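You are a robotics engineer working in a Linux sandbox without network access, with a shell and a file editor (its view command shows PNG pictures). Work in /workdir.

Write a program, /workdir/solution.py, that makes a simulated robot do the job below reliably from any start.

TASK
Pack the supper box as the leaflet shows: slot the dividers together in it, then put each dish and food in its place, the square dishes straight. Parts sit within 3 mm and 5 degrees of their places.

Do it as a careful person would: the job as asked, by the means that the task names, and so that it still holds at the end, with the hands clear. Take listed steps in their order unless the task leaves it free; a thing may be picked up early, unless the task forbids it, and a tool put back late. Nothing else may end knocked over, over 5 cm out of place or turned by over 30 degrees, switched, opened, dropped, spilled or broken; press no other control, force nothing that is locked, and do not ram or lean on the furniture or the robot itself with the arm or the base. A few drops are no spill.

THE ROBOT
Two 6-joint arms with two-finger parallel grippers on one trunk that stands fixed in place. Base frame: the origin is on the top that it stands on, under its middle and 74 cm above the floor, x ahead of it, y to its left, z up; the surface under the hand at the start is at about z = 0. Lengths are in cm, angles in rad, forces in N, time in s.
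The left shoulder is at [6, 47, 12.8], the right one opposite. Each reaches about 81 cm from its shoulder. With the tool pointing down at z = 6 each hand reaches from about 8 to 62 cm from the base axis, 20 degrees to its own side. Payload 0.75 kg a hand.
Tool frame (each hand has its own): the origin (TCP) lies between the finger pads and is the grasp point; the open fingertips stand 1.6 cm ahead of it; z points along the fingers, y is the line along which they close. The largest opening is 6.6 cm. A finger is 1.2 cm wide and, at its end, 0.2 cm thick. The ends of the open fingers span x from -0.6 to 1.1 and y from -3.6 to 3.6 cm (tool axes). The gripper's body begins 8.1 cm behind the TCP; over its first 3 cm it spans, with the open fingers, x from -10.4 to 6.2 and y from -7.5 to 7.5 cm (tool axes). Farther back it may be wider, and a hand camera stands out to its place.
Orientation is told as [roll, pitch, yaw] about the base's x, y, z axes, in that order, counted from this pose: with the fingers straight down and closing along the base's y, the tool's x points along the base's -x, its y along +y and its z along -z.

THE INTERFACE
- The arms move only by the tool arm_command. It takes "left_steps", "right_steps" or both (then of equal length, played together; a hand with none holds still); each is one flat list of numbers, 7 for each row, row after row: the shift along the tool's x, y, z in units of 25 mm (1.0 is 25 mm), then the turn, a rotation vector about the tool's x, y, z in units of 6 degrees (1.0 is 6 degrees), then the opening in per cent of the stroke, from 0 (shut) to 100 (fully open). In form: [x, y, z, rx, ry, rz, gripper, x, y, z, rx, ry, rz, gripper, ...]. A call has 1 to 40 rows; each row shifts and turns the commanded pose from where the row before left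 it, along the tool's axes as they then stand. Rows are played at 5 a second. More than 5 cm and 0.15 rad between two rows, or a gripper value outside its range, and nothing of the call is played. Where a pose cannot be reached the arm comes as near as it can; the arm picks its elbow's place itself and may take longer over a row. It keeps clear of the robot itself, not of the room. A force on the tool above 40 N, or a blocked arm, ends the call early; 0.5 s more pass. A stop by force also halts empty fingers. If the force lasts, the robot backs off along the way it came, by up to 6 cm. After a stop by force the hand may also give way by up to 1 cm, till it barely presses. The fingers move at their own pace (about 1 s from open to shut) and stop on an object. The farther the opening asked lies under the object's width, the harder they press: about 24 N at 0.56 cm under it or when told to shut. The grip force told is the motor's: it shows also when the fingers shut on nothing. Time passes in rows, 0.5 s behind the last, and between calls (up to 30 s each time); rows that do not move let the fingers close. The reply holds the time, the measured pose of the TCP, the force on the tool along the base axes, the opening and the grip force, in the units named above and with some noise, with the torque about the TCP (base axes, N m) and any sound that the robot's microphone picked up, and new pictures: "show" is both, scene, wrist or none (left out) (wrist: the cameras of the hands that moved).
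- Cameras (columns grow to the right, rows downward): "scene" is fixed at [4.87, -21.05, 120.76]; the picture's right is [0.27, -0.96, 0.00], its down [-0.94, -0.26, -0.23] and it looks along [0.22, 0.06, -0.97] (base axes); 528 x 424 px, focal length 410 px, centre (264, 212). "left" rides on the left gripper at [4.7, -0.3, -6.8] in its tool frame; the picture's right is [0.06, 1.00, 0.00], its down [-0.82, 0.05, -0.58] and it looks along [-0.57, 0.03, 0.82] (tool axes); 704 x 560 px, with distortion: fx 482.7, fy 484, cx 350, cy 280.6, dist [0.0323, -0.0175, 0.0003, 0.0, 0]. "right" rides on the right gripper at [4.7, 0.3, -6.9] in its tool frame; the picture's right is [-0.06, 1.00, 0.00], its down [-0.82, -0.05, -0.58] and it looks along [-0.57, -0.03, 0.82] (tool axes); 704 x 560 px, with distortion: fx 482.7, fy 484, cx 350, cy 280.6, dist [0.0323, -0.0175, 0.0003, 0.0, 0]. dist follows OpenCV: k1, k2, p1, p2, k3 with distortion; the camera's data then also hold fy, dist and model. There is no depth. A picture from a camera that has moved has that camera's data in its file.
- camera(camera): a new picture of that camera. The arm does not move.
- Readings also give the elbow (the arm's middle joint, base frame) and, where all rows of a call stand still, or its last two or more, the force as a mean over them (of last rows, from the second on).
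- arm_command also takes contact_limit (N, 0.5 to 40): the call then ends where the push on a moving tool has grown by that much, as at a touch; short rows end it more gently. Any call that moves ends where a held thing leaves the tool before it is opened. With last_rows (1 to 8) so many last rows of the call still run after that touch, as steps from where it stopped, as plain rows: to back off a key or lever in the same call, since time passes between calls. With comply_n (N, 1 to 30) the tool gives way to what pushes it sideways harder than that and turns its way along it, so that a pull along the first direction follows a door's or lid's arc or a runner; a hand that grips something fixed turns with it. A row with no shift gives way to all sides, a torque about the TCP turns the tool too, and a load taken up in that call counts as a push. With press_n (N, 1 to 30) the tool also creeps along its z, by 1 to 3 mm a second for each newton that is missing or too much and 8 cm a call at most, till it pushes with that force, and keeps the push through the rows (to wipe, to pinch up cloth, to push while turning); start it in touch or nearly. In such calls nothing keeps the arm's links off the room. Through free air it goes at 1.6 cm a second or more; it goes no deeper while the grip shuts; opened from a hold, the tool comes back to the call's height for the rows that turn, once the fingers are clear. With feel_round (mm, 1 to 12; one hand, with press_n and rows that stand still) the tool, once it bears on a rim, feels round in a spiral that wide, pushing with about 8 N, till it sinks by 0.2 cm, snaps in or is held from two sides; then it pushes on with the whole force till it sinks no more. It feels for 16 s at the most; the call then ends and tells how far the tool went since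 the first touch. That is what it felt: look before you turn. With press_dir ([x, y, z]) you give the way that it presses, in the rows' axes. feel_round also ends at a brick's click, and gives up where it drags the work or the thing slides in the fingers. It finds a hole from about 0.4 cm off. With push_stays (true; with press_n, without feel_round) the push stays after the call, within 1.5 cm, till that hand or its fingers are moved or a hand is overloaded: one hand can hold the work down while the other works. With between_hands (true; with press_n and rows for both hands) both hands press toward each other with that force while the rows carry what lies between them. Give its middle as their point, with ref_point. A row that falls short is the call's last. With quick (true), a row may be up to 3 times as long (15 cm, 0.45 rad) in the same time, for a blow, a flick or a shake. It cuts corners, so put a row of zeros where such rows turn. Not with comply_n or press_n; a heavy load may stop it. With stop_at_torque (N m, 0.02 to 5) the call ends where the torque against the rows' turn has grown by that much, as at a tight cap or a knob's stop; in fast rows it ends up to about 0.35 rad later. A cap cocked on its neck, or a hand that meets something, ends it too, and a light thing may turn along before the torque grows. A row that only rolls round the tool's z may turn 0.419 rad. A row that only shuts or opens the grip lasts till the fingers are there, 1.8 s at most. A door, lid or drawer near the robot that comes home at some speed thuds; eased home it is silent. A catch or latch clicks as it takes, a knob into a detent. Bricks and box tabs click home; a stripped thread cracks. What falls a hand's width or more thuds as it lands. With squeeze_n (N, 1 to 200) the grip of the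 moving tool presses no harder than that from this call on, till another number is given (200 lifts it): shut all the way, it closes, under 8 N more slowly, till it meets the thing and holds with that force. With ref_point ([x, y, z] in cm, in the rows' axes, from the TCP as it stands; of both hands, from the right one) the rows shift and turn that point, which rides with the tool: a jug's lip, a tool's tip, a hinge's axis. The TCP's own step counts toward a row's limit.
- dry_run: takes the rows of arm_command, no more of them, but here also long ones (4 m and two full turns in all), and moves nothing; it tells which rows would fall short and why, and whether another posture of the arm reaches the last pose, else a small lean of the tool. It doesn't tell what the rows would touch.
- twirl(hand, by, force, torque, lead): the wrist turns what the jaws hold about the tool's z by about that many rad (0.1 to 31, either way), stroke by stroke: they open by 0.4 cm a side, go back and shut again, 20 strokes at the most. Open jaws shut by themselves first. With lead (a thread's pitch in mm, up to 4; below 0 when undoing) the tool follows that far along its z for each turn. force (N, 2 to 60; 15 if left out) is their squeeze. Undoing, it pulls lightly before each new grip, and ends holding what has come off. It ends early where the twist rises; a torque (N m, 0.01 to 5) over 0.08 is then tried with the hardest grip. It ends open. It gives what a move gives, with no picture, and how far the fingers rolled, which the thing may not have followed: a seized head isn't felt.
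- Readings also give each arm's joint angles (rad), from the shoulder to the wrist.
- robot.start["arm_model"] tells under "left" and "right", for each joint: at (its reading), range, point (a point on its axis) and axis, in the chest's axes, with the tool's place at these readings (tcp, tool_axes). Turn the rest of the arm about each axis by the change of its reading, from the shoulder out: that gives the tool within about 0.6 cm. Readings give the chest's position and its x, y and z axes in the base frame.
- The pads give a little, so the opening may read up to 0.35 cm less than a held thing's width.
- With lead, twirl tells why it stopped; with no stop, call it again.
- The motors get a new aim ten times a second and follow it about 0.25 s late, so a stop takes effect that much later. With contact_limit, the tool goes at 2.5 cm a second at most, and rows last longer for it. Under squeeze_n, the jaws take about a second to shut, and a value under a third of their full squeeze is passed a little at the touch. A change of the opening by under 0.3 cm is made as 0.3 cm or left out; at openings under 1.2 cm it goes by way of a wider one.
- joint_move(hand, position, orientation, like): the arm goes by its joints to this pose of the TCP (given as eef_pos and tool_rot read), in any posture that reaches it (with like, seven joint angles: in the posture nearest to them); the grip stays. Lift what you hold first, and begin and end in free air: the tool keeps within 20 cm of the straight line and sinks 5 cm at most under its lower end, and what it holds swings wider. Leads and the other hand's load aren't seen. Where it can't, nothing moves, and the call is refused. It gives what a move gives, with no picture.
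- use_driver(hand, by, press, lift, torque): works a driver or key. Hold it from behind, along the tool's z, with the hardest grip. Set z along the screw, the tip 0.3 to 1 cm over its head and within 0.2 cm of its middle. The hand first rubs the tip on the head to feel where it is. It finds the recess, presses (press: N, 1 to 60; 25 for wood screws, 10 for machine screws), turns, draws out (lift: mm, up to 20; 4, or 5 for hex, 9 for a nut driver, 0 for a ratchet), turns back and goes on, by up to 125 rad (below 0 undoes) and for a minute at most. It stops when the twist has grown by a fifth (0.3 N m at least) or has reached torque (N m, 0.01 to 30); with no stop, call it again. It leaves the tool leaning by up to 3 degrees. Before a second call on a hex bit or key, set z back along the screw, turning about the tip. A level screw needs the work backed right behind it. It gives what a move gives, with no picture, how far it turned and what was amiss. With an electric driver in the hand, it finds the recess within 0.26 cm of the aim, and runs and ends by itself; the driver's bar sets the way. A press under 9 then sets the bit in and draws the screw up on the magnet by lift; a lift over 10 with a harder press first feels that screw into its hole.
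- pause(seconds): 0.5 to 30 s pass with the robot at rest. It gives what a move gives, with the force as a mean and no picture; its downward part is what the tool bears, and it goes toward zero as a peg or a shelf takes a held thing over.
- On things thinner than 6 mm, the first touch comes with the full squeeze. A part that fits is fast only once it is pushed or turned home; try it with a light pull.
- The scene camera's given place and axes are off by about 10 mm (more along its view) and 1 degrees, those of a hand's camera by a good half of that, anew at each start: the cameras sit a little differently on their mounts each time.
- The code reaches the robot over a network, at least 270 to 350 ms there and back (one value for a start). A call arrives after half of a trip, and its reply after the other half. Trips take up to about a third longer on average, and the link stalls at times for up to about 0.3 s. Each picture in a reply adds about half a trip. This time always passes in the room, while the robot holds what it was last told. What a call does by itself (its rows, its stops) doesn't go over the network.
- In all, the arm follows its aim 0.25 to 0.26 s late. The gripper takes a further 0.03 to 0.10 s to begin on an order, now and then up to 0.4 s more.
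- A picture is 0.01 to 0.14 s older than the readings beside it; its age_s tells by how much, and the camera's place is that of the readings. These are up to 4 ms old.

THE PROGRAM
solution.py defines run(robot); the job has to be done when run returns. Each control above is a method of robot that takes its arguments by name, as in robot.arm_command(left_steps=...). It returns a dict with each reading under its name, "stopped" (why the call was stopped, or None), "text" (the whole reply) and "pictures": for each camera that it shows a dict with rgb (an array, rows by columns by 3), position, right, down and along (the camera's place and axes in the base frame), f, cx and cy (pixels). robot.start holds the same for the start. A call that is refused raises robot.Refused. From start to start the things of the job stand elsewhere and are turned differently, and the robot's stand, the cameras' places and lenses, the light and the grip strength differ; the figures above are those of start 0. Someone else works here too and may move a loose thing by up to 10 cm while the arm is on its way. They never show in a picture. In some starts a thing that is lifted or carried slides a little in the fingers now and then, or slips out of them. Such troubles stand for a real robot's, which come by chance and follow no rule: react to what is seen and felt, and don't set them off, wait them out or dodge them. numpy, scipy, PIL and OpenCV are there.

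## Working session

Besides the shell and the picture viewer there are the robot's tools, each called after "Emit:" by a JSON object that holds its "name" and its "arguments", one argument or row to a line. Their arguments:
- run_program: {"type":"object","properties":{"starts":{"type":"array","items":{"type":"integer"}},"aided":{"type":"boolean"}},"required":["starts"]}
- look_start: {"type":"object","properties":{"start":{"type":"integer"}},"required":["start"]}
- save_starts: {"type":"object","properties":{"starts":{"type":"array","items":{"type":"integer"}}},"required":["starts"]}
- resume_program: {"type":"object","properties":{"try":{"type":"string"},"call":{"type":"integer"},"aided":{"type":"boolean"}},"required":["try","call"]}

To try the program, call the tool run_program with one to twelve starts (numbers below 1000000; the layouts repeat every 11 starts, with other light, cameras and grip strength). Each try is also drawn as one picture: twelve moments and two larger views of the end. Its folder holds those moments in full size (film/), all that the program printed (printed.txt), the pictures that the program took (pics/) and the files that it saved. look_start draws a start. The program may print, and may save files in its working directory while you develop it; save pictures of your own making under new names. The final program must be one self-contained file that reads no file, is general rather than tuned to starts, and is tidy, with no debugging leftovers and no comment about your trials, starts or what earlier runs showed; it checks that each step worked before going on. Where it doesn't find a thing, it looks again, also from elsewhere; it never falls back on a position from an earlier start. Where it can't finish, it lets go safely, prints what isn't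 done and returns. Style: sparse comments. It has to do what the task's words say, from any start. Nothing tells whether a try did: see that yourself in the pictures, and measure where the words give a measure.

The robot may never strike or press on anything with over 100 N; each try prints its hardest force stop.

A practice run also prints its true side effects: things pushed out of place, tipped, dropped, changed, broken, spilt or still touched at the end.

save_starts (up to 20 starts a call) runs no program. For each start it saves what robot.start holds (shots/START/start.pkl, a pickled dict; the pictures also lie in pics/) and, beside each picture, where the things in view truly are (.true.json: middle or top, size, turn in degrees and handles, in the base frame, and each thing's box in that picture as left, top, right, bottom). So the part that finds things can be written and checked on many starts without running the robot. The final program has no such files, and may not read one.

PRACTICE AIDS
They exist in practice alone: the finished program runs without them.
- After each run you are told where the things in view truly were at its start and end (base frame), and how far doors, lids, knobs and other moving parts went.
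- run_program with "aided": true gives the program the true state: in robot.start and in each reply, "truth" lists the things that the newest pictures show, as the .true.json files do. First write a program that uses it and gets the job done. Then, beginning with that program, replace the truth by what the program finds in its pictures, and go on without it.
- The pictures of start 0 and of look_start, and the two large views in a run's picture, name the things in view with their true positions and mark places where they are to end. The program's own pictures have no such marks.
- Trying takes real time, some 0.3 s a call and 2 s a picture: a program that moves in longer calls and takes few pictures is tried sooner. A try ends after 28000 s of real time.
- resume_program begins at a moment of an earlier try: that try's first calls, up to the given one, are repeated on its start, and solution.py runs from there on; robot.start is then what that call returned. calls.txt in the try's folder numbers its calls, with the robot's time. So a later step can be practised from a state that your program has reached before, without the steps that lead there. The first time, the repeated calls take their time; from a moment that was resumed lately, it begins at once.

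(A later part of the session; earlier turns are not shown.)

```bash
cd /workdir && cat src/80_packer.py
```

```text
class Packer(Finder):
    """Moves the things to their places."""

    def effort(self, arm, tools, widths, thing):
        """The cost of each tool pose (inf where it is barred) and the gap around the hand there."""
        costs, blocks = strain(arm, tools), self.obstacles(thing)
        gaps = np.full(costs.shape, -1.0)
        for width in np.unique(widths):
            chosen = np.isfinite(costs) & (widths == width)
            if chosen.any():
                points, radii = hand_balls(width + 0.4, fine=True)
                points = moved(tools[chosen], points)
                near = [part for part in blocks if distance_to([part], points[:, 0]) < 20]
                joints = arm.solve(tools[chosen])
                leeway = np.minimum(self.leeway(*arm.balls(joints)), reserve(joints) - 0.3)
                free = ((points[..., 2] - radii).min(-1) > 0.05) & (leeway > 0.1)
                gaps[chosen] = np.where(free, distance_to(near, points, radii), -1)
                costs[chosen] += np.maximum(2 - leeway, 0) ** 2
        costs += 4 * np.maximum(0.8 - gaps, 0) ** 2 + 15 * np.maximum(0.1 - gaps, 0)
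        return np.where(gaps > -0.18, costs, np.inf), gaps

    def onward(self, thing):
        """The cost of getting a thing to its place for each arm and way to grip it, and that of a detour."""
        tools = self.box @ thing.drop @ thing.place @ thing.grips
        costs = np.array([self.effort(arm, tools, thing.widths[:, None], thing)[0].min(1) for arm in self.arms])
        aside = np.abs(thing.grips[:, 0, 0, 3]) > 3
        costs[:, aside] = np.inf
        best = (costs + thing.fees).min(1, keepdims=True)
        if np.isinf(best).all():
            raise Trouble(f'the place of the {thing.kind.name} is out of reach')
        # A divider passes from hand to hand only if one of them holds it off its middle.
        passed = np.minimum(best[::-1] + 5, best + 10)
        detours = np.where(aside, passed, passed[::-1] + 5) if thing.divider else best.min() + 2.5
        return dict(zip(self.arms, thing.fees + np.minimum(costs, detours))), np.max(detours)

    def above(self, arm, tool):
        centres, radii = arm.balls(arm.solve(tool))
        return shift(z=max(TRAVEL_HEIGHT + 0.6 - (centres[:, 2] - radii).min(), 0)) @ tool

    def stuck(self, arm):
        return arm.held and self.slotted(arm.held, arm.load()).any()

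    def rise(self, arm):
        """Lifts a hand, unless that would lift the box."""
        tool = self.above(arm, arm.tool())
        if tool[2, 3] > arm.tool()[2, 3] + 0.5 and not self.stuck(arm):
            arm.slide(tool, learn=0)

    def choose(self, thing):
        """The arm, grip, width and opening that promise most."""
        options = []
        for arm, onward in self.onward(thing)[0].items():
            costs = self.effort(arm, thing.pose @ thing.grips, thing.widths[:, None], thing)[0]
            costs += onward[:, None] + self.random.uniform(0, 0.3, costs.shape)
            way, spin = cheapest(costs)
            options.append((costs[way, spin], arm, thing.grips[way, spin], thing.widths[way]))
        cost, arm, grip, width = min(options, key=first)
        note('choose', thing.kind.name, [option[0] for option in options], arm.name, lean(thing.pose @ grip @ UPSIDE_DOWN) / DEG, grip[:3, 3], width)
        if np.isinf(cost):
            raise Trouble(f'the {thing.kind.name} is out of reach')
        wider = np.linspace(0, 1.6, 17)
        gaps = self.effort(arm, np.array([thing.pose @ grip] * len(wider)), width + wider, thing)[1]
        return arm, grip, width, min(width + 0.4 + wider[gaps > np.minimum(gaps[0], wider / 2) - 0.03].max(), FULL_OPENING)

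    def take(self, arm, thing, pose, grip, width, standoff, doubt=0.4):
        """From the standoff, looks at a thing once more, goes in and grips it."""
        kind, view = thing.kind, self.masked(self.snap(arm), thing)
        spread = [0.1 if thing.divider else doubt, doubt, 0.05, 0.01, 0.01, doubt / kind.radius]
        fits = [kind.fit([view], pose @ shift(y=across), spread, (30, 14, 6, 3, 3), self.obstacles(thing), 0, level(pose))
                for across in ((0, 0.4, -0.4) if thing.divider else (0,))]
        seen, share = max(fits, key=lambda fit: fit[1] * kind.colouring([view], fit[0]))
        note('take', kind, view, share, kind.colouring([view], seen), seen, offset(pose, seen))
        if share < 0.4 or kind.colouring([view], seen) < 0.3:
            raise Trouble(f'the {kind.name} was not where it had been')
        if doubt < 0.1 or not kind.period:
            seen = shift(*(seen - pose)[:3, 3] * (doubt > 0.1)) @ pose
        arm.settle(standoff @ seen @ grip, np.eye(4), corners((1, width, 0)), 0.15)
        arm.nudge(seen @ grip, 3)
        arm.set_jaws(0, thing.squeeze)
        note('gripped', arm.opening, width, offset(seen @ grip, arm.tool()))
        if not 0.75 * width - 0.25 < arm.opening < width + 0.5:
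            arm.set_jaws(min(width + 1.5, FULL_OPENING))
            raise Trouble(f'the {kind.name} was not gripped well')
        # The pads centre the thing along their closing line only.
        arm.hold = shift(*offset(arm.tool(), seen @ grip)[:3] * [1, 0, 1]) @ inverse(grip)
        arm.held, arm.width, thing.pose = thing, width, None

    def pick(self, thing):
        thing.sure, boxed = False, self.in_box(thing.pose)
        arm, grip, width, opening = self.choose(thing)
        self.park(self.other(arm))
        arm.jaws = opening
        self.travel(arm, arm.solve(self.above(arm, thing.pose @ grip)))
        pose = self.as_read(self.snap(arm), thing.pose) if boxed else thing.pose
        standoff = shift(z=moved(pose, thing.kind.points)[:, 2].max() + 1 - (pose @ grip)[2, 3])
        arm.slide(standoff @ pose @ grip)
        self.take(arm, thing, pose, grip, width, standoff, 0.08 if boxed else 0.4)
        self.rise(arm)

    def release(self, arm, gap):
        thing = arm.held
        arm.held, thing.pose = None, arm.load()
        thing.tries += self.in_box(thing.pose) and not thing.divider
        arm.set_jaws(min(arm.width + 0.4 + np.clip(gap, 0, 1), FULL_OPENING))

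    def gauge(self, arm):
        """Measures with an arm's own camera how a thing sits in its hand; returns the picture."""
        kind, view, tool = arm.held.kind, self.snap(arm), arm.tool()
        squashed = tool @ np.diag([1, min((arm.opening + 0.2) / arm.width, 1), 1, 1]) @ arm.hold
        seen, share = kind.fit([view], squashed, [0.3, 0.1, 0.2, 0.02, 0.1, 0.03], (40, 20, 10, 5, 3, 3), play=0, frame=tool)
        seen = seen @ inverse(squashed) @ arm.load()
        note('gauge', kind, view, share, seen, (inverse(arm.tool()) @ seen - arm.hold)[:3, 3], offset(arm.load(), seen)[3:] / DEG)
        if share > 0.4:
            arm.hold = inverse(tool) @ seen
        return view

    def watch(self, arm):
        """Measures with the other arm's camera how a thing sits in the hand."""
        kind, pose = arm.held.kind, arm.load()
        views = self.inspect(moved(pose, kind.hull), 20 + 0.3 * kind.size[0], [self.other(arm)], [])
        if not views:
            return
        seen, share = kind.fit(views, pose, [0.5, 0.5, 0.4, 0.05, 0.05, 0.03], (30, 14, 6, 3, 3), play=0.1)
        note('watch', kind, views, share, seen, offset(pose, seen)[:3], offset(pose, seen)[3:] / DEG)
        if share > 0.4:
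            arm.hold = inverse(arm.tool()) @ seen

    def spot_check(self, arm, roll=0.01):
        """Measures with the other arm's camera where a held divider is over the box; tells whether it was as expected."""
        thing, views, tools, share = arm.held, [], [], 0
        for view in self.flanks(self.other(arm), thing, arm.load()):
            views, tools = views + [view], tools + [arm.tool()]
            if len(views) > 1:
                tool = tools[len(tools) // 2]
                seen, share, ends = thing.kind.fit_upright(views, tool @ arm.hold, roll, self.obstacles(thing))
                if len(views) > 2 and ends > 1:
                    break
        if share < 0.5:
            raise Trouble(f'the {thing.kind.name} cannot be seen in the hand')
        slip = moved(inverse(tool @ arm.hold) @ seen, thing.ends) - thing.ends
        note('watch', thing.kind, views, share, ends, len(views), seen, slip)
        arm.hold = inverse(tool) @ self.follow_box(views) @ seen
        if thing.kind.notched(views, seen @ UPSIDE_DOWN) > thing.kind.notched(views, seen) + 8:
            arm.hold = arm.hold @ UPSIDE_DOWN
            raise Trouble(f'the {thing.kind.name} is upside down')
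        return ends > 1 and (np.abs(slip) < [0.15, 0.15, 0.4]).all()

    def vantage(self, arm, tool):
        """A pose at or beside a tool pose from which the hand's camera sees the box, past the load, in both directions."""
        steps = grid(*[np.arange(-9, 10, 3)] * 2)
        tools, eye = np.array([shift(*step) @ tool for step in steps]), arm.mount[None, :3, 3]
        fingers, worth, joints = finger_mask(arm, arm.opening, 10), 16, arm.solve(tools)
        for line in BOX_LINES:
            points = moved(inverse(tools) @ self.box, line)
            hidden = (marked(fingers, project(arm.lens, moved(inverse(arm.mount), points))) | (length(points - eye) > 26)
                      | blocked([(arm.hold, arm.held.kind.size / 2 + 0.2)], eye, points))
            worth = np.minimum(worth, (~hidden).sum(1))
        good = within_limits(joints) & (self.room(arm, joints) > 0) & (np.abs(joints - arm.solve(tool)).max(1) < 0.5)
        best = np.argmax(worth * good - 0.5 * length(steps))
        note('vantage', steps[best], worth[best], worth[24])
        return tools[best]

    def put(self, arm, place, gap):
        thing, kind = arm.held, arm.held.kind
        self.park(self.other(arm))
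        over = self.above(arm, place @ inverse(arm.hold))
        self.travel(arm, arm.solve(self.vantage(arm, over) if self.in_box(place) else over))
        aim = self.as_read(self.gauge(arm), place)
        arm.slide(over, shift(z=BOX_HEIGHT + 0.7 - kind.foot(aim)) @ aim @ inverse(arm.hold))
        arm.settle(shift(z=0.4) @ aim, arm.hold, corners(kind.size * [0.7, 0.7, 0]), [0.07, 0.07, 0.2])
        arm.nudge(aim @ inverse(arm.hold), 2)
        note('put', offset(aim, arm.load()))
        self.release(arm, gap - 0.3)
        thing.pose = place
        self.rise(arm)

    def insert(self, arm, place):
        """Holds a divider level over its slots, lines it up by sight and lets it slip into them between the fingers."""
        thing, hover = arm.held, place @ shift(z=SLOT_DEPTH + 0.65)
        points, slack = np.vstack([thing.ends, [0, 0, 1.8]]), np.array([[0.04, 0.04, 0.25]] * 2 + [[9, 0.12, 9]])
        self.travel(arm, arm.solve(self.above(arm, shift(z=1) @ self.box @ hover @ inverse(arm.hold))))
        arm.relax()
        self.spot_check(arm)
        arm.settle(self.box @ hover, arm.hold, thing.ends, [0.15, 0.2, 0.2])
        arm.relax()
        for _ in range(5):
            arm.trim(self.box @ hover, arm.hold, points, 2 * slack)
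            if self.spot_check(arm) & arm.trim(self.box @ hover, arm.hold, points, slack):
                break
        note('ends', 'before', moved(inverse(self.box @ place) @ arm.load(), thing.ends) - [0, 0, SLOT_DEPTH / 2])
        arm.set_jaws(1.3)
        arm.hold = inverse(arm.tool()) @ shift(z=-1) @ arm.load()
        self.work_in(arm)

    def work_in(self, arm):
        """Grips a divider anew and pushes it down if both its ends are in their slots, else takes it out again."""
        thing = arm.held
        self.spot_check(arm, 0.05)
        pose, tool = arm.load(), arm.tool()
        inside = self.slotted(thing, pose)
        note('ends', 'after', moved(inverse(self.box @ thing.place) @ pose, thing.ends) - [0, 0, SLOT_DEPTH / 2], inside)
        _, across, height = (inverse(pose) @ tool)[:3, 3]
        arm.nudge(shift(*pose[:3, :3] @ [0, -across, min(0.6 * inside.all() - height, 0)]) @ tool, 2)
        arm.set_jaws(0)
        arm.hold = inverse(arm.tool()) @ pose
        if inside.all():
            home = arm.tool()[2, 3] - (pose - thing.place)[2, 3] - 0.3
            arm.press(home if thing.kind is LONG_DIVIDER else SLOT_TOP + 0.4, 22)
            arm.relax()
            self.release(arm, 1)
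        elif inside.any():
            self.draw_out(arm)
        self.rise(arm)

    def draw_out(self, arm):
        """Pulls the lower end of a divider out of its slot while the other hand holds the box down."""
        pose, helper = arm.load(), self.other(arm)
        spots = [flat(x, 9.3 * way, 0, BOX_HEIGHT) for x in (-10, -7, -4.6, 0, 4.6, 7, 10) for way in (1, -1)]
        spots = self.box @ (spots + [flat(13.8 * way, y, np.pi / 2, BOX_HEIGHT) for y in (-5, 0, 5) for way in (1, -1)])
        levers = moved(inverse(pose), spots[:, :3, 3])[:, 1]
        _, tool = self.come_over([helper], spots, (levers / 3) ** 2, None)
        helper.settle(shift(z=0.6) @ tool, np.eye(4), np.zeros((1, 3)), 0.15)
        helper.slide(shift(z=-0.2) @ tool, learn=0)
        helper.press(tool[2, 3] - 1, 22)
        lifted = shift(z=0.6) @ arm.tool()
        away = shift(*level(pose)[:3, 0] * np.sign(pose[2, 0]) * 2.6) @ lifted
        arm.slide(lifted, away, self.above(arm, shift(z=2) @ away), pace=0.4, learn=0)
        self.rise(helper)

    def come_over(self, arms, spots, fees, thing):
        """Brings the open fingertips of an arm over one of the spots on an edge; returns the arm and the tool pose there."""
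        tools = spots[:, None] @ [pointing(yaw * DEG, tilt * DEG) for yaw in (90, -90) for tilt in range(-45, 46, 5)]
        costs = np.array([self.effort(arm, shift(z=0.5) @ tools, FULL_OPENING, thing)[0] for arm in arms])
        costs += 10 * (1 + tools[..., 2, 2]) + np.reshape(fees, (-1, 1))
        if len(arms) == 1:
            rooms = np.min([self.room(arms[0], arms[0].solve(shift(z=up) @ tools), 0) for up in (0, 5)], 0)
            costs += np.where(rooms > 0, np.maximum(3 - rooms, 0), np.inf)
        which, *best = cheapest(costs)
        arm, tool = arms[which], tools[tuple(best)]
        note('over', costs.min(), arm.name, lean(tool @ UPSIDE_DOWN) / DEG, inverse(self.box) @ tool)
        if np.isinf(costs.min()):
            raise Trouble('the place to press on is out of reach')
        self.park(self.other(arm))
        arm.jaws = FULL_OPENING
        self.travel(arm, arm.solve(shift(z=2.5) @ self.above(arm, tool)))
        return arm, self.as_read(self.snap(arm), tool)

    def seat(self, thing):
        """Pushes a divider home with both fingertips on its edge, where it stands highest."""
        place = self.box @ thing.place
        slope = thing.pose[2, 0] * np.sign(thing.pose[:3, 0] @ place[:3, 0])
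        along = np.clip(slope * thing.ends[1, 0] ** 2, -3.2, 3.2)
        proud = thing.pose[2, 3] - place[2, 3] + slope * along + abs(slope) * FULL_OPENING / 2
        note('seat', along, proud)
        thing.sure, thing.tries = False, thing.tries + 1
        arm, tool = self.come_over(self.arms, place[None] @ shift(along, 0, SLOT_DEPTH / 2), 0, thing)
        arm.settle(shift(z=proud + 0.7) @ tool, np.eye(4), corners((0, FULL_OPENING, 0)), 0.15)
        arm.slide(shift(z=proud - 0.2) @ tool, learn=0)
        arm.press(tool[2, 3] - 0.8, min(18 + 4 * thing.tries, 30))
        thing.pose = shift(z=np.clip(arm.tool()[2, 3] - tool[2, 3], 0, SLOT_DEPTH - 0.5)) @ self.box @ thing.place
        self.rise(arm)

    def relay(self, arm):
        """A free place on the table from which a thing gets on best, and the gap there; None if there is none."""
        thing = arm.held
        spots = self.random.uniform([8, -45, -np.pi], [58, 45, np.pi], (1500, 3))
        poses = np.array([flat(*spot, thing.kind.size[2] / 2) for spot in spots])
        blocks = self.obstacles(thing) + self.surroundings()
        poses = poses[distance_to(blocks, poses[:, None, :3, 3]) > thing.kind.radius + 2.5]
        poses = poses[np.isfinite(strain(arm, poses @ inverse(arm.hold)))][:150]
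        costs, gaps = self.effort(arm, poses @ inverse(arm.hold), arm.width, thing)
        costs += np.min([(strain(other, poses[:, None, None] @ thing.grips).min(2) + onward).min(1)
                         for other, onward in self.onward(thing)[0].items()], 0)
        note('relay', len(poses), costs.min(initial=np.inf))
        return (poses[costs.argmin()], gaps[costs.argmin()]) if np.isfinite(costs).any() else None

    def meeting(self, giver):
        """The giver's joints, and a grip and width for the other hand, for a handover in the air."""
        thing, taker = giver.held, self.other(giver)
        mine, radii = hand_balls(giver.opening + 1)
        theirs = moved(giver.hold @ thing.grips, np.array([hand_balls(width + 2)[0] for width in thing.widths])[:, None])
        apart = np.min([(length(theirs - centre) - radii - radius).min(-1) for centre, radius in zip(mine, radii)], 0)
        fees = self.onward(thing)[0][taker][:, None] + np.maximum(3 - apart, 0) + np.where(apart > 1, 0, np.inf)
        ways, spins = np.unravel_index(np.argsort(fees, None)[:40], fees.shape)
        poses = np.array([shift(*self.random.uniform([18, -20, 14], [45, 20, 32])) @ turn(Z, self.random.uniform(0, 2 * np.pi))
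                          @ motion(np.r_[0, 0, 0, self.random.normal(0, self.random.choice([0.1, 1]), 3)]) for _ in range(3000)])
        joints = giver.solve(poses @ inverse(giver.hold))
        poses, joints = poses[within_limits(joints)], joints[within_limits(joints)]
        tools = poses[:, None] @ thing.grips[ways, spins]
        reaches = taker.solve(np.array([tools, tools @ shift(z=-8)]))
        costs = np.where(within_limits(reaches).all(0), stiffness(reaches).sum(0), np.inf)
        costs += fees[ways, spins] + (2 * stiffness(joints) + 1 - poses[:, 2, 2])[:, None]
        for k, j in zip(*np.unravel_index(np.argsort(costs, None)[:300], costs.shape)):
            if (np.isfinite(costs[k, j]) and self.room(taker, reaches[1, k, j], mate=joints[k]) > 1
                    and self.room(giver, joints[k], mate=reaches[1, k, j]) > 1):
                note('meeting', costs[k, j], apart[ways[j], spins[j]], poses[k][:3, 3], lean(poses[k]) / DEG)
                return joints[k], thing.grips[ways[j], spins[j]], thing.widths[ways[j]]
        raise Trouble(f'the {thing.kind.name} cannot be handed over')

    def hand_over(self, giver):
        thing, taker = giver.held, self.other(giver)
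        joints, grip, width = self.meeting(giver)
        self.park(taker)
        self.travel(giver, joints)
        self.watch(giver)
        pose, taker.jaws = giver.load(), min(width + 2.2, FULL_OPENING)
        tool = pose @ grip
        self.travel(taker, taker.solve(tool @ shift(z=-8)))
        standoff = shift(*-(1 - moved(inverse(grip), thing.kind.points)[:, 2].min().clip(-3, 0)) * tool[:3, 2])
        taker.slide(standoff @ tool)
        self.take(taker, thing, pose, grip, width, standoff)
        self.release(giver, 1)
        thing.pose = None
        giver.slide(giver.tool() @ shift(z=-7), learn=0)

    def deliver(self, arm):
        """Takes what an arm holds to its place, or passes it on."""
        thing = arm.held
        places = self.box @ thing.place @ thing.spins
        costs, gaps = self.effort(arm, thing.drop @ places @ inverse(arm.hold), arm.width, thing)
        best = costs.argmin()
        note('deliver', thing.kind.name, arm.name, costs[best], gaps[best])
        if costs[best] < self.onward(thing)[1] + 1 and not (thing.divider and abs(inverse(arm.hold)[0, 3]) > 3):
            return self.insert(arm, thing.place @ thing.spins[best]) if thing.divider else self.put(arm, places[best], gaps[best])
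        spot = None if thing.divider else self.relay(arm)
        return self.put(arm, *spot) if spot else self.hand_over(arm)

    def recover(self):
        """Notes a lost load and lifts the hands."""
        for arm in self.arms:
            if arm.held:
                arm.set_jaws(0, arm.held.squeeze)
                if arm.opening < 0.3 * arm.width:
                    thing, pose = arm.held, level(arm.load())
                    arm.held, thing.pose = None, thing.kind.resting(pose, 0)
            try:
                self.rise(arm)
            except Trouble as trouble:
                print(f'Lifting the hand: {trouble}.')

    def pack(self, thing):
        """Works on a thing until it is seen in its place; tells whether it needed a touch."""
        tries, thing.sure, thing.done = thing.tries, thing.sure and not thing.done, False
        twin = self.things[2]
        for _ in range(30):
            note('step', self, thing)
            try:
                holders = [arm for arm in self.arms if arm.held]
                if holders:
                    (self.work_in if self.stuck(holders[0]) else self.deliver)(holders[0])
                elif not thing.sure:
                    self.locate(thing)
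                elif self.in_place(thing):
                    thing.done = True
                    return thing.tries > tries
                elif self.slotted(thing, thing.pose).all():
                    self.seat(thing)
                elif thing is self.things[1] and twin.pose is not None and lean(thing.pose) > lean(twin.pose) + 0.3:
                    thing.pose, twin.pose, thing.sure = twin.pose, thing.pose, False
                else:
                    self.pick(thing)
            except Trouble as trouble:
                print(f'Packing the {thing.kind.name}: {trouble}.')
                self.recover()
        raise Trouble(f'the {thing.kind.name} is not in its place')
```

```bash
cd /workdir && cat src/70_job.py src/90_run.py
```

```text
# ---------------------------------------------------------------- the job

def grips(width, height, depth, offsets=(0,), attitude=np.eye(4), fee=0.0):
    """Tool poses in a thing's frame that reach depth beyond a point at height, with their widths and costs."""
    return [(attitude @ shift(along, 0, height) @ pointing(0, tilt * DEG) @ shift(z=depth), width,
             fee + ((tilt + 7 * along) / (15 if along else 35)) ** 2)
            for along in offsets for tilt in (0, 15, -15, 30, -30, 40, -40, 50, -50)]


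class Thing:
    """Something to be packed: its place in the box, the ways to grip it, and where it was last seen."""

    def __init__(self, kind, x, y, raised, squeeze, ways, yaw=0.0):
        self.kind, self.squeeze = kind, squeeze
        self.place = flat(x, y, yaw, BOX_FLOOR + raised + kind.size[2] / 2)
        self.spins = turn(Z, np.arange(0, 6.28, kind.period or 15 * DEG))
        if kind is RADISH:
            self.spins = np.vstack([self.spins, self.spins @ UPSIDE_DOWN])
        tools, self.widths, self.fees = map(np.array, zip(*ways))
        self.grips = self.spins @ tools[:, None]
        self.divider = kind in (LONG_DIVIDER, SHORT_DIVIDER)
        # A divider is let go while it still stands proud, and only from a grip at its middle.
        self.drop = shift(z=2.4 * self.divider)
        self.ends = grid((-kind.size[0] / 2, kind.size[0] / 2), [0], [-kind.size[2] / 2])
        self.pose, self.sure, self.done, self.tries = None, False, False, 0


def supper():
    """The things in the order of the leaflet."""
    def dish_grips(width, rim, depth):
        return grips(width, rim, depth) + grips(width - 0.2, 0, 0.4, attitude=UPSIDE_DOWN, fee=6)

    def slice_grips(kind):
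        return grips(kind.size[1], 0.3, 0.25) + grips(kind.size[0], 0.3, 0.25, attitude=turn(Z, np.pi / 2), fee=0.7)

    def round_grips(width, height):
        return grips(width, height, 0.3) + grips(width, -height, 0.3, attitude=UPSIDE_DOWN, fee=6)

    def strip_grips(*offsets):
        """By the faces from either edge or, if it lies flat, by both edges."""
        return grips(0.6, 0.7, 0.7, offsets[:3]) + grips(0.6, 0.7, 0.7, offsets[1:3], UPSIDE_DOWN, 6) + [
            way for side in (ON_SIDE, inverse(ON_SIDE)) for depth, fee in ((0.15, 3), (-0.1, 5))
            for way in grips(3.6, 0, depth, offsets, side, fee)]

    long, short = strip_grips(0, 6, -6, 11, -11), strip_grips(0, 6, -6)
    column, row, dish_floor = 9.2, 4.65, 0.52
    return [Thing(LONG_DIVIDER, 0, 0, 0, 200, long),
            Thing(SHORT_DIVIDER, -4.6, 0, 0, 200, short, np.pi / 2),
            Thing(SHORT_DIVIDER, 4.6, 0, 0, 200, short, np.pi / 2),
            Thing(GREEN_DISH, column, row, 0, 10, dish_grips(5.6, 0.9, 0.6)),
            Thing(WHITE_DISH, 0, row, 0, 10, dish_grips(5.6, 0.9, 0.6)),
            Thing(BOWL, -column, row, 0, 10, dish_grips(5.3, 1.25, 0.8)),
            Thing(OMELETTE, column, row, dish_floor, 4, slice_grips(OMELETTE)),
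            Thing(SALMON, 0, row, dish_floor, 4, slice_grips(SALMON)),
            Thing(RADISH, -column, row, dish_floor, 4, grips(3.5, 0.85, 0.3)),
            Thing(SWEET, column, -row, 0, 4, round_grips(4.8, -0.3)),
            Thing(POT, 0, -row, 0, 8, round_grips(3.75, -0.15)),
            Thing(RICE, -column, -row, 0, 4, round_grips(5.25, -0.1))]


def strain(arm, tools):
    """How hard it is for an arm to come down to each tool pose; inf where it cannot."""
    joints, slant = arm.solve(np.array([tools, shift(z=TRAVEL_HEIGHT) @ tools])), np.abs(tools[..., 2, 1])
    good = within_limits(joints).all(0) & (np.ptp(joints, axis=0).max(-1) < 1) & (slant < 0.75)
    return np.where(good, stiffness(joints).sum(0) + 20 * slant ** 2, np.inf)


def stiffness(joints):
    """A cost that grows toward the ends of the joints' ranges."""
    return np.exp(np.minimum(np.abs(joints - (JOINT_LOW + JOINT_HIGH) / 2) - (JOINT_HIGH - JOINT_LOW) / 2, 1) / 0.15).sum(-1)


def cheapest(costs):
    return np.unravel_index(np.argmin(costs), np.shape(costs))


class Finder(Cell):
    """Keeps track of the box and the things."""

    def __init__(self, robot):
        super().__init__(robot)
        self.things, self.fixtures = supper(), []

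    def obstacles(self, but=None, sure=False):
        things = [thing for thing in self.things if thing is not but and thing.pose is not None and thing.sure >= sure]
        return (carried(self.box, BOX_WALLS) + self.fixtures
                + [part for thing in things for part in carried(thing.pose, thing.kind.blocks)])

    def in_box(self, pose):
        return bool((np.abs((inverse(self.box) @ pose)[:2, 3]) < np.array(BOX_INSIDE) / 2 + 1).all())

    def miss(self, thing):
        """The shift and turn of a thing from its place."""
        steps = np.array([offset(self.box @ thing.place @ spin, thing.pose) for spin in thing.spins])
        return steps[length(steps[:, 3:]).argmin()]

    def slotted(self, thing, pose):
        """For each end of a divider at a pose, whether it is in its slot or in the mouth of it."""
        along, across, height = moved(inverse(self.box @ thing.place) @ pose, thing.ends).T
        depth = SLOT_DEPTH / 2 - height
        return ((np.abs(np.abs(along) - thing.ends[1, 0]) < 1.5) & (np.abs(across) < np.minimum(0.13 + depth, 0.35))
                & (depth > -0.05) & thing.divider & (lean(pose) < 20 * DEG))

    def in_place(self, thing):
        """What has been put right more often is judged by limits nearer to those of the task."""
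        step, slack = self.miss(thing), min(0.14 + 0.035 * thing.tries, 0.29)
        note('miss', thing.kind.name, step[:3], step[3:] / DEG, thing.tries)
        if thing.divider:
            return self.slotted(thing, thing.pose).all() and moved(thing.pose, thing.ends)[:, 2].max() < BOX_FLOOR + slack
        return (length(step[:2]) < slack and abs(step[2]) < 0.4 and length(step[3:5]) < 12 * DEG
                and abs(step[5]) * bool(thing.kind.period) < 16 * slack * DEG)

    def awkwardness(self, box):
        """How hard the places are to reach; the box looks the same from both ends."""
        return sum(min((strain(arm, box @ thing.place @ thing.grips).min(1) + thing.fees * thing.widths).min()
                       for arm in self.arms) for thing in self.things[3:])

    def take_stock(self):
        """Calibrates, then notes where everything seems to be."""
        views = self.calibrate() or self.calibrate() or self.calibrate()
        if not views:
            raise Trouble('the arms could not be calibrated on the box')
        self.box = min(self.box, self.box @ turn(Z, np.pi), key=self.awkwardness)
        leaflet, share = spot_leaflet(views)
        if share < 0.6:
            views = self.survey(3, views)
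            leaflet, share = spot_leaflet(views)
        note('leaflet', leaflet, share)
        stand = carried(leaflet, LEAFLET_STAND)
        if share > 0.4:
            self.furniture = stand + PANTRY_CORNERS
        taken = [(self.box, np.array([14.4, 9.9, BOX_HEIGHT]))] + stand + PANTRY_CORNERS + POLE + STANDS
        for _, pose in BOARD.spot(views, taken, 2)[:1]:
            self.fixtures += carried(pose, BOARD.blocks)
        for score, pose in FULL_RACK.spot(views, taken, 4)[:1]:
            note('rack', pose, score)
            self.fixtures += carried(pose, [RACK])
            taken += carried(pose, FULL_RACK.blocks)
            for thing, (_, y) in zip(self.things, RACK_SLOTS):
                thing.pose = pose @ shift(y=y)
        found = [(score, thing, pose) for thing in self.things[3:] for score, pose in thing.kind.spot(views, taken, 6)]
        for _, thing, pose in sorted(found, key=first, reverse=True):
            if thing.pose is None and all(other.pose is None or length((other.pose - pose)[:2, 3]) > 3
                                          for other in self.things):
                thing.pose = pose
        for thing in self.things[3:]:
            try:
                self.locate(thing, [pose for score, other, pose in found if other is thing and score > 0.3][:3])
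            except Trouble as trouble:
                print(f'Taking stock: {trouble}.')

    def anchor(self, view):
        """Corrects the camera pose of a picture by the box in it."""
        screens = [part for thing in self.things if thing.pose is not None and not thing.divider
                   for part in carried(thing.pose, thing.kind.blocks)]
        screens += [(arm.load(), arm.held.kind.size / 2) for arm in self.arms if arm.held]
        screens = carried(inverse(self.box), screens)
        divided = all(thing.pose is not None and self.in_box(thing.pose) for thing in self.things[:3])
        seen, share, matches = refine(self.box, [0.4, 0.4, 0.15, 0.005, 0.005, 0.012], (25, 12, 6, 3, 3), [(view, view.camera)],
                                      functools.partial(match_box, blocks=screens, divided=divided))
        step = offset(self.box, seen)
        note('anchor', view, share, matches[0].sought, step[:3], step[3:] / DEG)
        if share < 0.4 or length(step[:2]) > 1 or abs(step[5]) > 3 * DEG:
            self.find_box()
            raise Trouble('the box was not where it had been')
        view.correction = self.box @ inverse(seen)

    def flank(self, arm, kind, pose, slant):
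        """Takes a picture of a divider from about this slant to its plane, with its ends clear of the box's rim."""
        ends = moved(pose, grid((-1, 1), [0], (-0.7, 0, 0.7)) * kind.size / 2)
        points = np.vstack([ends, moved(pose, kind.hull)] + [moved(self.box, BOX_RIM)] * self.in_box(pose))
        joints, cameras, seen = self.viewpoints(arm, points, (18, 36), (25, 90), self.furniture, 6000)
        eyes, rims = cameras[:, None, :3, 3], [(at, half + 0.25) for at, half in carried(self.box, BOX_TOPS)]
        plain = seen[:, :len(ends)] & ~blocked(rims, ends[None], 2 * ends - eyes)
        eyes = moved(inverse(righted(pose)), eyes[:, 0])
        costs = (np.abs(np.arctan2(eyes[:, 1], eyes[:, 2]) - slant) / 0.12 + 8 * (1 - seen.mean(1)) + 4 * (1 - plain.mean(1))
                 + 0.08 * length(eyes) + 0.15 * length(joints - arm.joints))
        return self.visit(arm, joints, np.where(seen.mean(1) > 0.45, costs, np.inf))

    def flanks(self, arm, thing, pose):
        """Pictures of a divider from both sides, masked and, at the box, anchored."""
        side = np.copysign(DEG, (arm.shoulder - pose)[:3, 3] @ righted(pose)[:3, 1])
        self.park(self.other(arm))
        for view in filter(None, (self.flank(arm, thing.kind, pose, side * slant) for slant in (52, 18, -38, -55, 40, 25))):
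            if self.in_box(pose):
                self.anchor(view)
            yield self.masked(view, thing)

    def masked(self, view, thing):
        """If the thing is a divider, hides the other dividers and the black of the box in a picture."""
        if thing.divider:
            for (at, half), top in zip(carried(self.box, BOX_WALLS), carried(self.box, BOX_TOPS)):
                view.cover([(at, half) if (view.camera - at)[:2, 3] @ (at - self.box)[:2, 3] > 0 else top])
            for other in self.things[:3]:
                if other is not thing and other.pose is not None:
                    view.cover(carried(other.pose, other.kind.blocks))
        return view

    def as_read(self, view, pose):
        """Where a pose in the box lies by the readings of the arm that took the picture."""
        if self.in_box(pose):
            self.anchor(view)
        return inverse(view.correction) @ pose

    def move_box(self, box):
        for thing in self.things:
            if thing.pose is not None and self.in_box(thing.pose):
                thing.pose = box @ inverse(self.box) @ thing.pose
        self.box = box

    def follow_box(self, views):
        """Takes the box to be where anchored pictures show it; returns the change."""
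        drift = np.mean([offset(self.box, inverse(view.correction) @ self.box) for view in views], 0)
        change = self.box @ flat(*drift[[0, 1, 5]]) @ inverse(self.box)
        self.move_box(change @ self.box)
        return change

    def find_box(self):
        arms = [arm for arm in self.nearer(self.box[:3, 3]) if not arm.held]
        for spread in (1, 1.5):
            views = self.inspect(moved(self.box, BOX_RIM * [spread, spread, 1]), 32 * spread, arms, [])
            for start in filter(np.any, [self.box, spot_box(views)]) if views else ():
                start = start @ turn(Z, np.pi * (start[:2, 0] @ self.box[:2, 0] < 0))
                box, share, _ = refine(start, [2, 2, 0, 0, 0, 0.1], (45, 25, 12, 6, 3, 3),
                                       [(view, view.camera) for view in views], match_box, 0.1)
                note('find_box', share, offset(self.box, box))
                if share > 0.6:
                    return self.move_box(box)
        raise Trouble('the box was not found again')

    def inspect(self, points, distance, arms, blocks):
        """Two pictures of the points from different sides, or none."""
        for elevation, farther in ((60, 8), (35, 22)):
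            for arm in arms:
                self.park(self.other(arm))
                top = self.look(arm, points, (distance, distance + farther), (elevation, 90), blocks)
                side = top and self.look(arm, points, (distance, distance + 20), (35, 75), blocks, top)
                if side:
                    return [top, side]
        return []

    def examine(self, thing, pose):
        """Looks for a thing at and around a pose; tells whether it is there."""
        kind, blocks, boxed = thing.kind, self.obstacles(thing, sure=not thing.divider), self.in_box(pose)
        arms = self.nearer(pose[:3, 3])
        if thing.divider:
            views = list(itertools.islice(itertools.chain(*[self.flanks(arm, thing, pose) for arm in arms]), 3))
        else:
            views = self.inspect(moved(pose, corners(kind.size + [1.5, 1.5, 0])), 18 + 0.45 * kind.size[0], arms, blocks)
            for view in views if boxed else ():
                self.anchor(view)
        if len(views) < 2:
            return False
        if self.slotted(thing, pose).any():
            starts = righted(pose) @ turn(Y, -np.arcsin(pose[2, 0])), self.box @ thing.place
            fits = [kind.fit_upright(views, start, 0.01, blocks) for start in starts]
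            options = [(share * kind.colouring(views, found, blocks), found) for found, share, _ in fits]
        else:
            options = [(0, pose) if thing.divider and lean(pose) > 5 * DEG else kind.confirm(views, pose, blocks)]
        if max(options, key=first)[0] < (0.5 if boxed else 0.75):
            options += kind.spot(views, blocks, 2, length(MAP - pose[:3, 3]) < 14)
        score, found = max(options, key=first)
        note('examine', kind, views, score, found)
        if score < (0.4 if boxed else 0.5):
            return False
        thing.pose, thing.sure = found, length((found - pose)[:3, 3]) < 3
        self.follow_box(views)
        return True

    def guesses(self, thing, hints):
        """Where a thing may be: where it was last or seemed to be, else nearby, else anywhere on the table."""
        last = thing.pose
        if last is not None:
            yield last
            yield from [pose for pose in hints if length((pose - last)[:2, 3]) > 3]
        for count in (0, 2, 4)[last is None:]:
            views = self.survey(count) if count else self.inspect(last[:3, 3] + grid((-12, 0, 12), (-12, 0, 12), [0]), 36,
                                                                  self.nearer(last[:3, 3]), [])
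            blocks = self.obstacles(thing, sure=not thing.divider) + self.surroundings()
            spots = thing.kind.spot([self.masked(view, thing) for view in views], blocks, 6) if views else []
            yield from [pose for score, pose in spots if score > 0.2][:1 + count]

    def locate(self, thing, hints=()):
        empty = []
        for pose in self.guesses(thing, hints):
            if sum(length((pose - other)[:2, 3]) < 3 for other in empty) < 2:
                if self.examine(thing, pose):
                    return
                empty.append(pose)
        thing.pose = None
        raise Trouble(f'the {thing.kind.name} was not found')

    def pack_all(self):
        """Packs everything, then goes over it again until nothing needs a touch."""
        for thing in self.things:
            self.pack(thing)
        for _ in range(3):
            for thing in self.things:
                thing.tries += 1
            if not any([self.pack(thing) for thing in self.things if not thing.divider]):
                break

    def let_go(self, arm):
        """Sets down what an arm still holds and folds it away."""
        self.rise(arm)
        if arm.held:
            spot = None if self.stuck(arm) else self.relay(arm)
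            if spot:
                self.put(arm, *spot)
            else:
                arm.press(0, 8)
                arm.relax()
                self.release(arm, 1)
                self.rise(arm)
        self.park(arm)


def run(robot):
    packer = Packer(robot)
    try:
        packer.take_stock()
        packer.pack_all()
        print('The supper box is packed.')
    except Trouble as trouble:
        print(f'Giving up: {trouble}. Not in place:', ', '.join(thing.kind.name for thing in packer.things if not thing.done))
    for arm in packer.arms:
        try:
            packer.let_go(arm)
        except Trouble as trouble:
            print(f'The {arm.name} arm is not folded away: {trouble}.')
```

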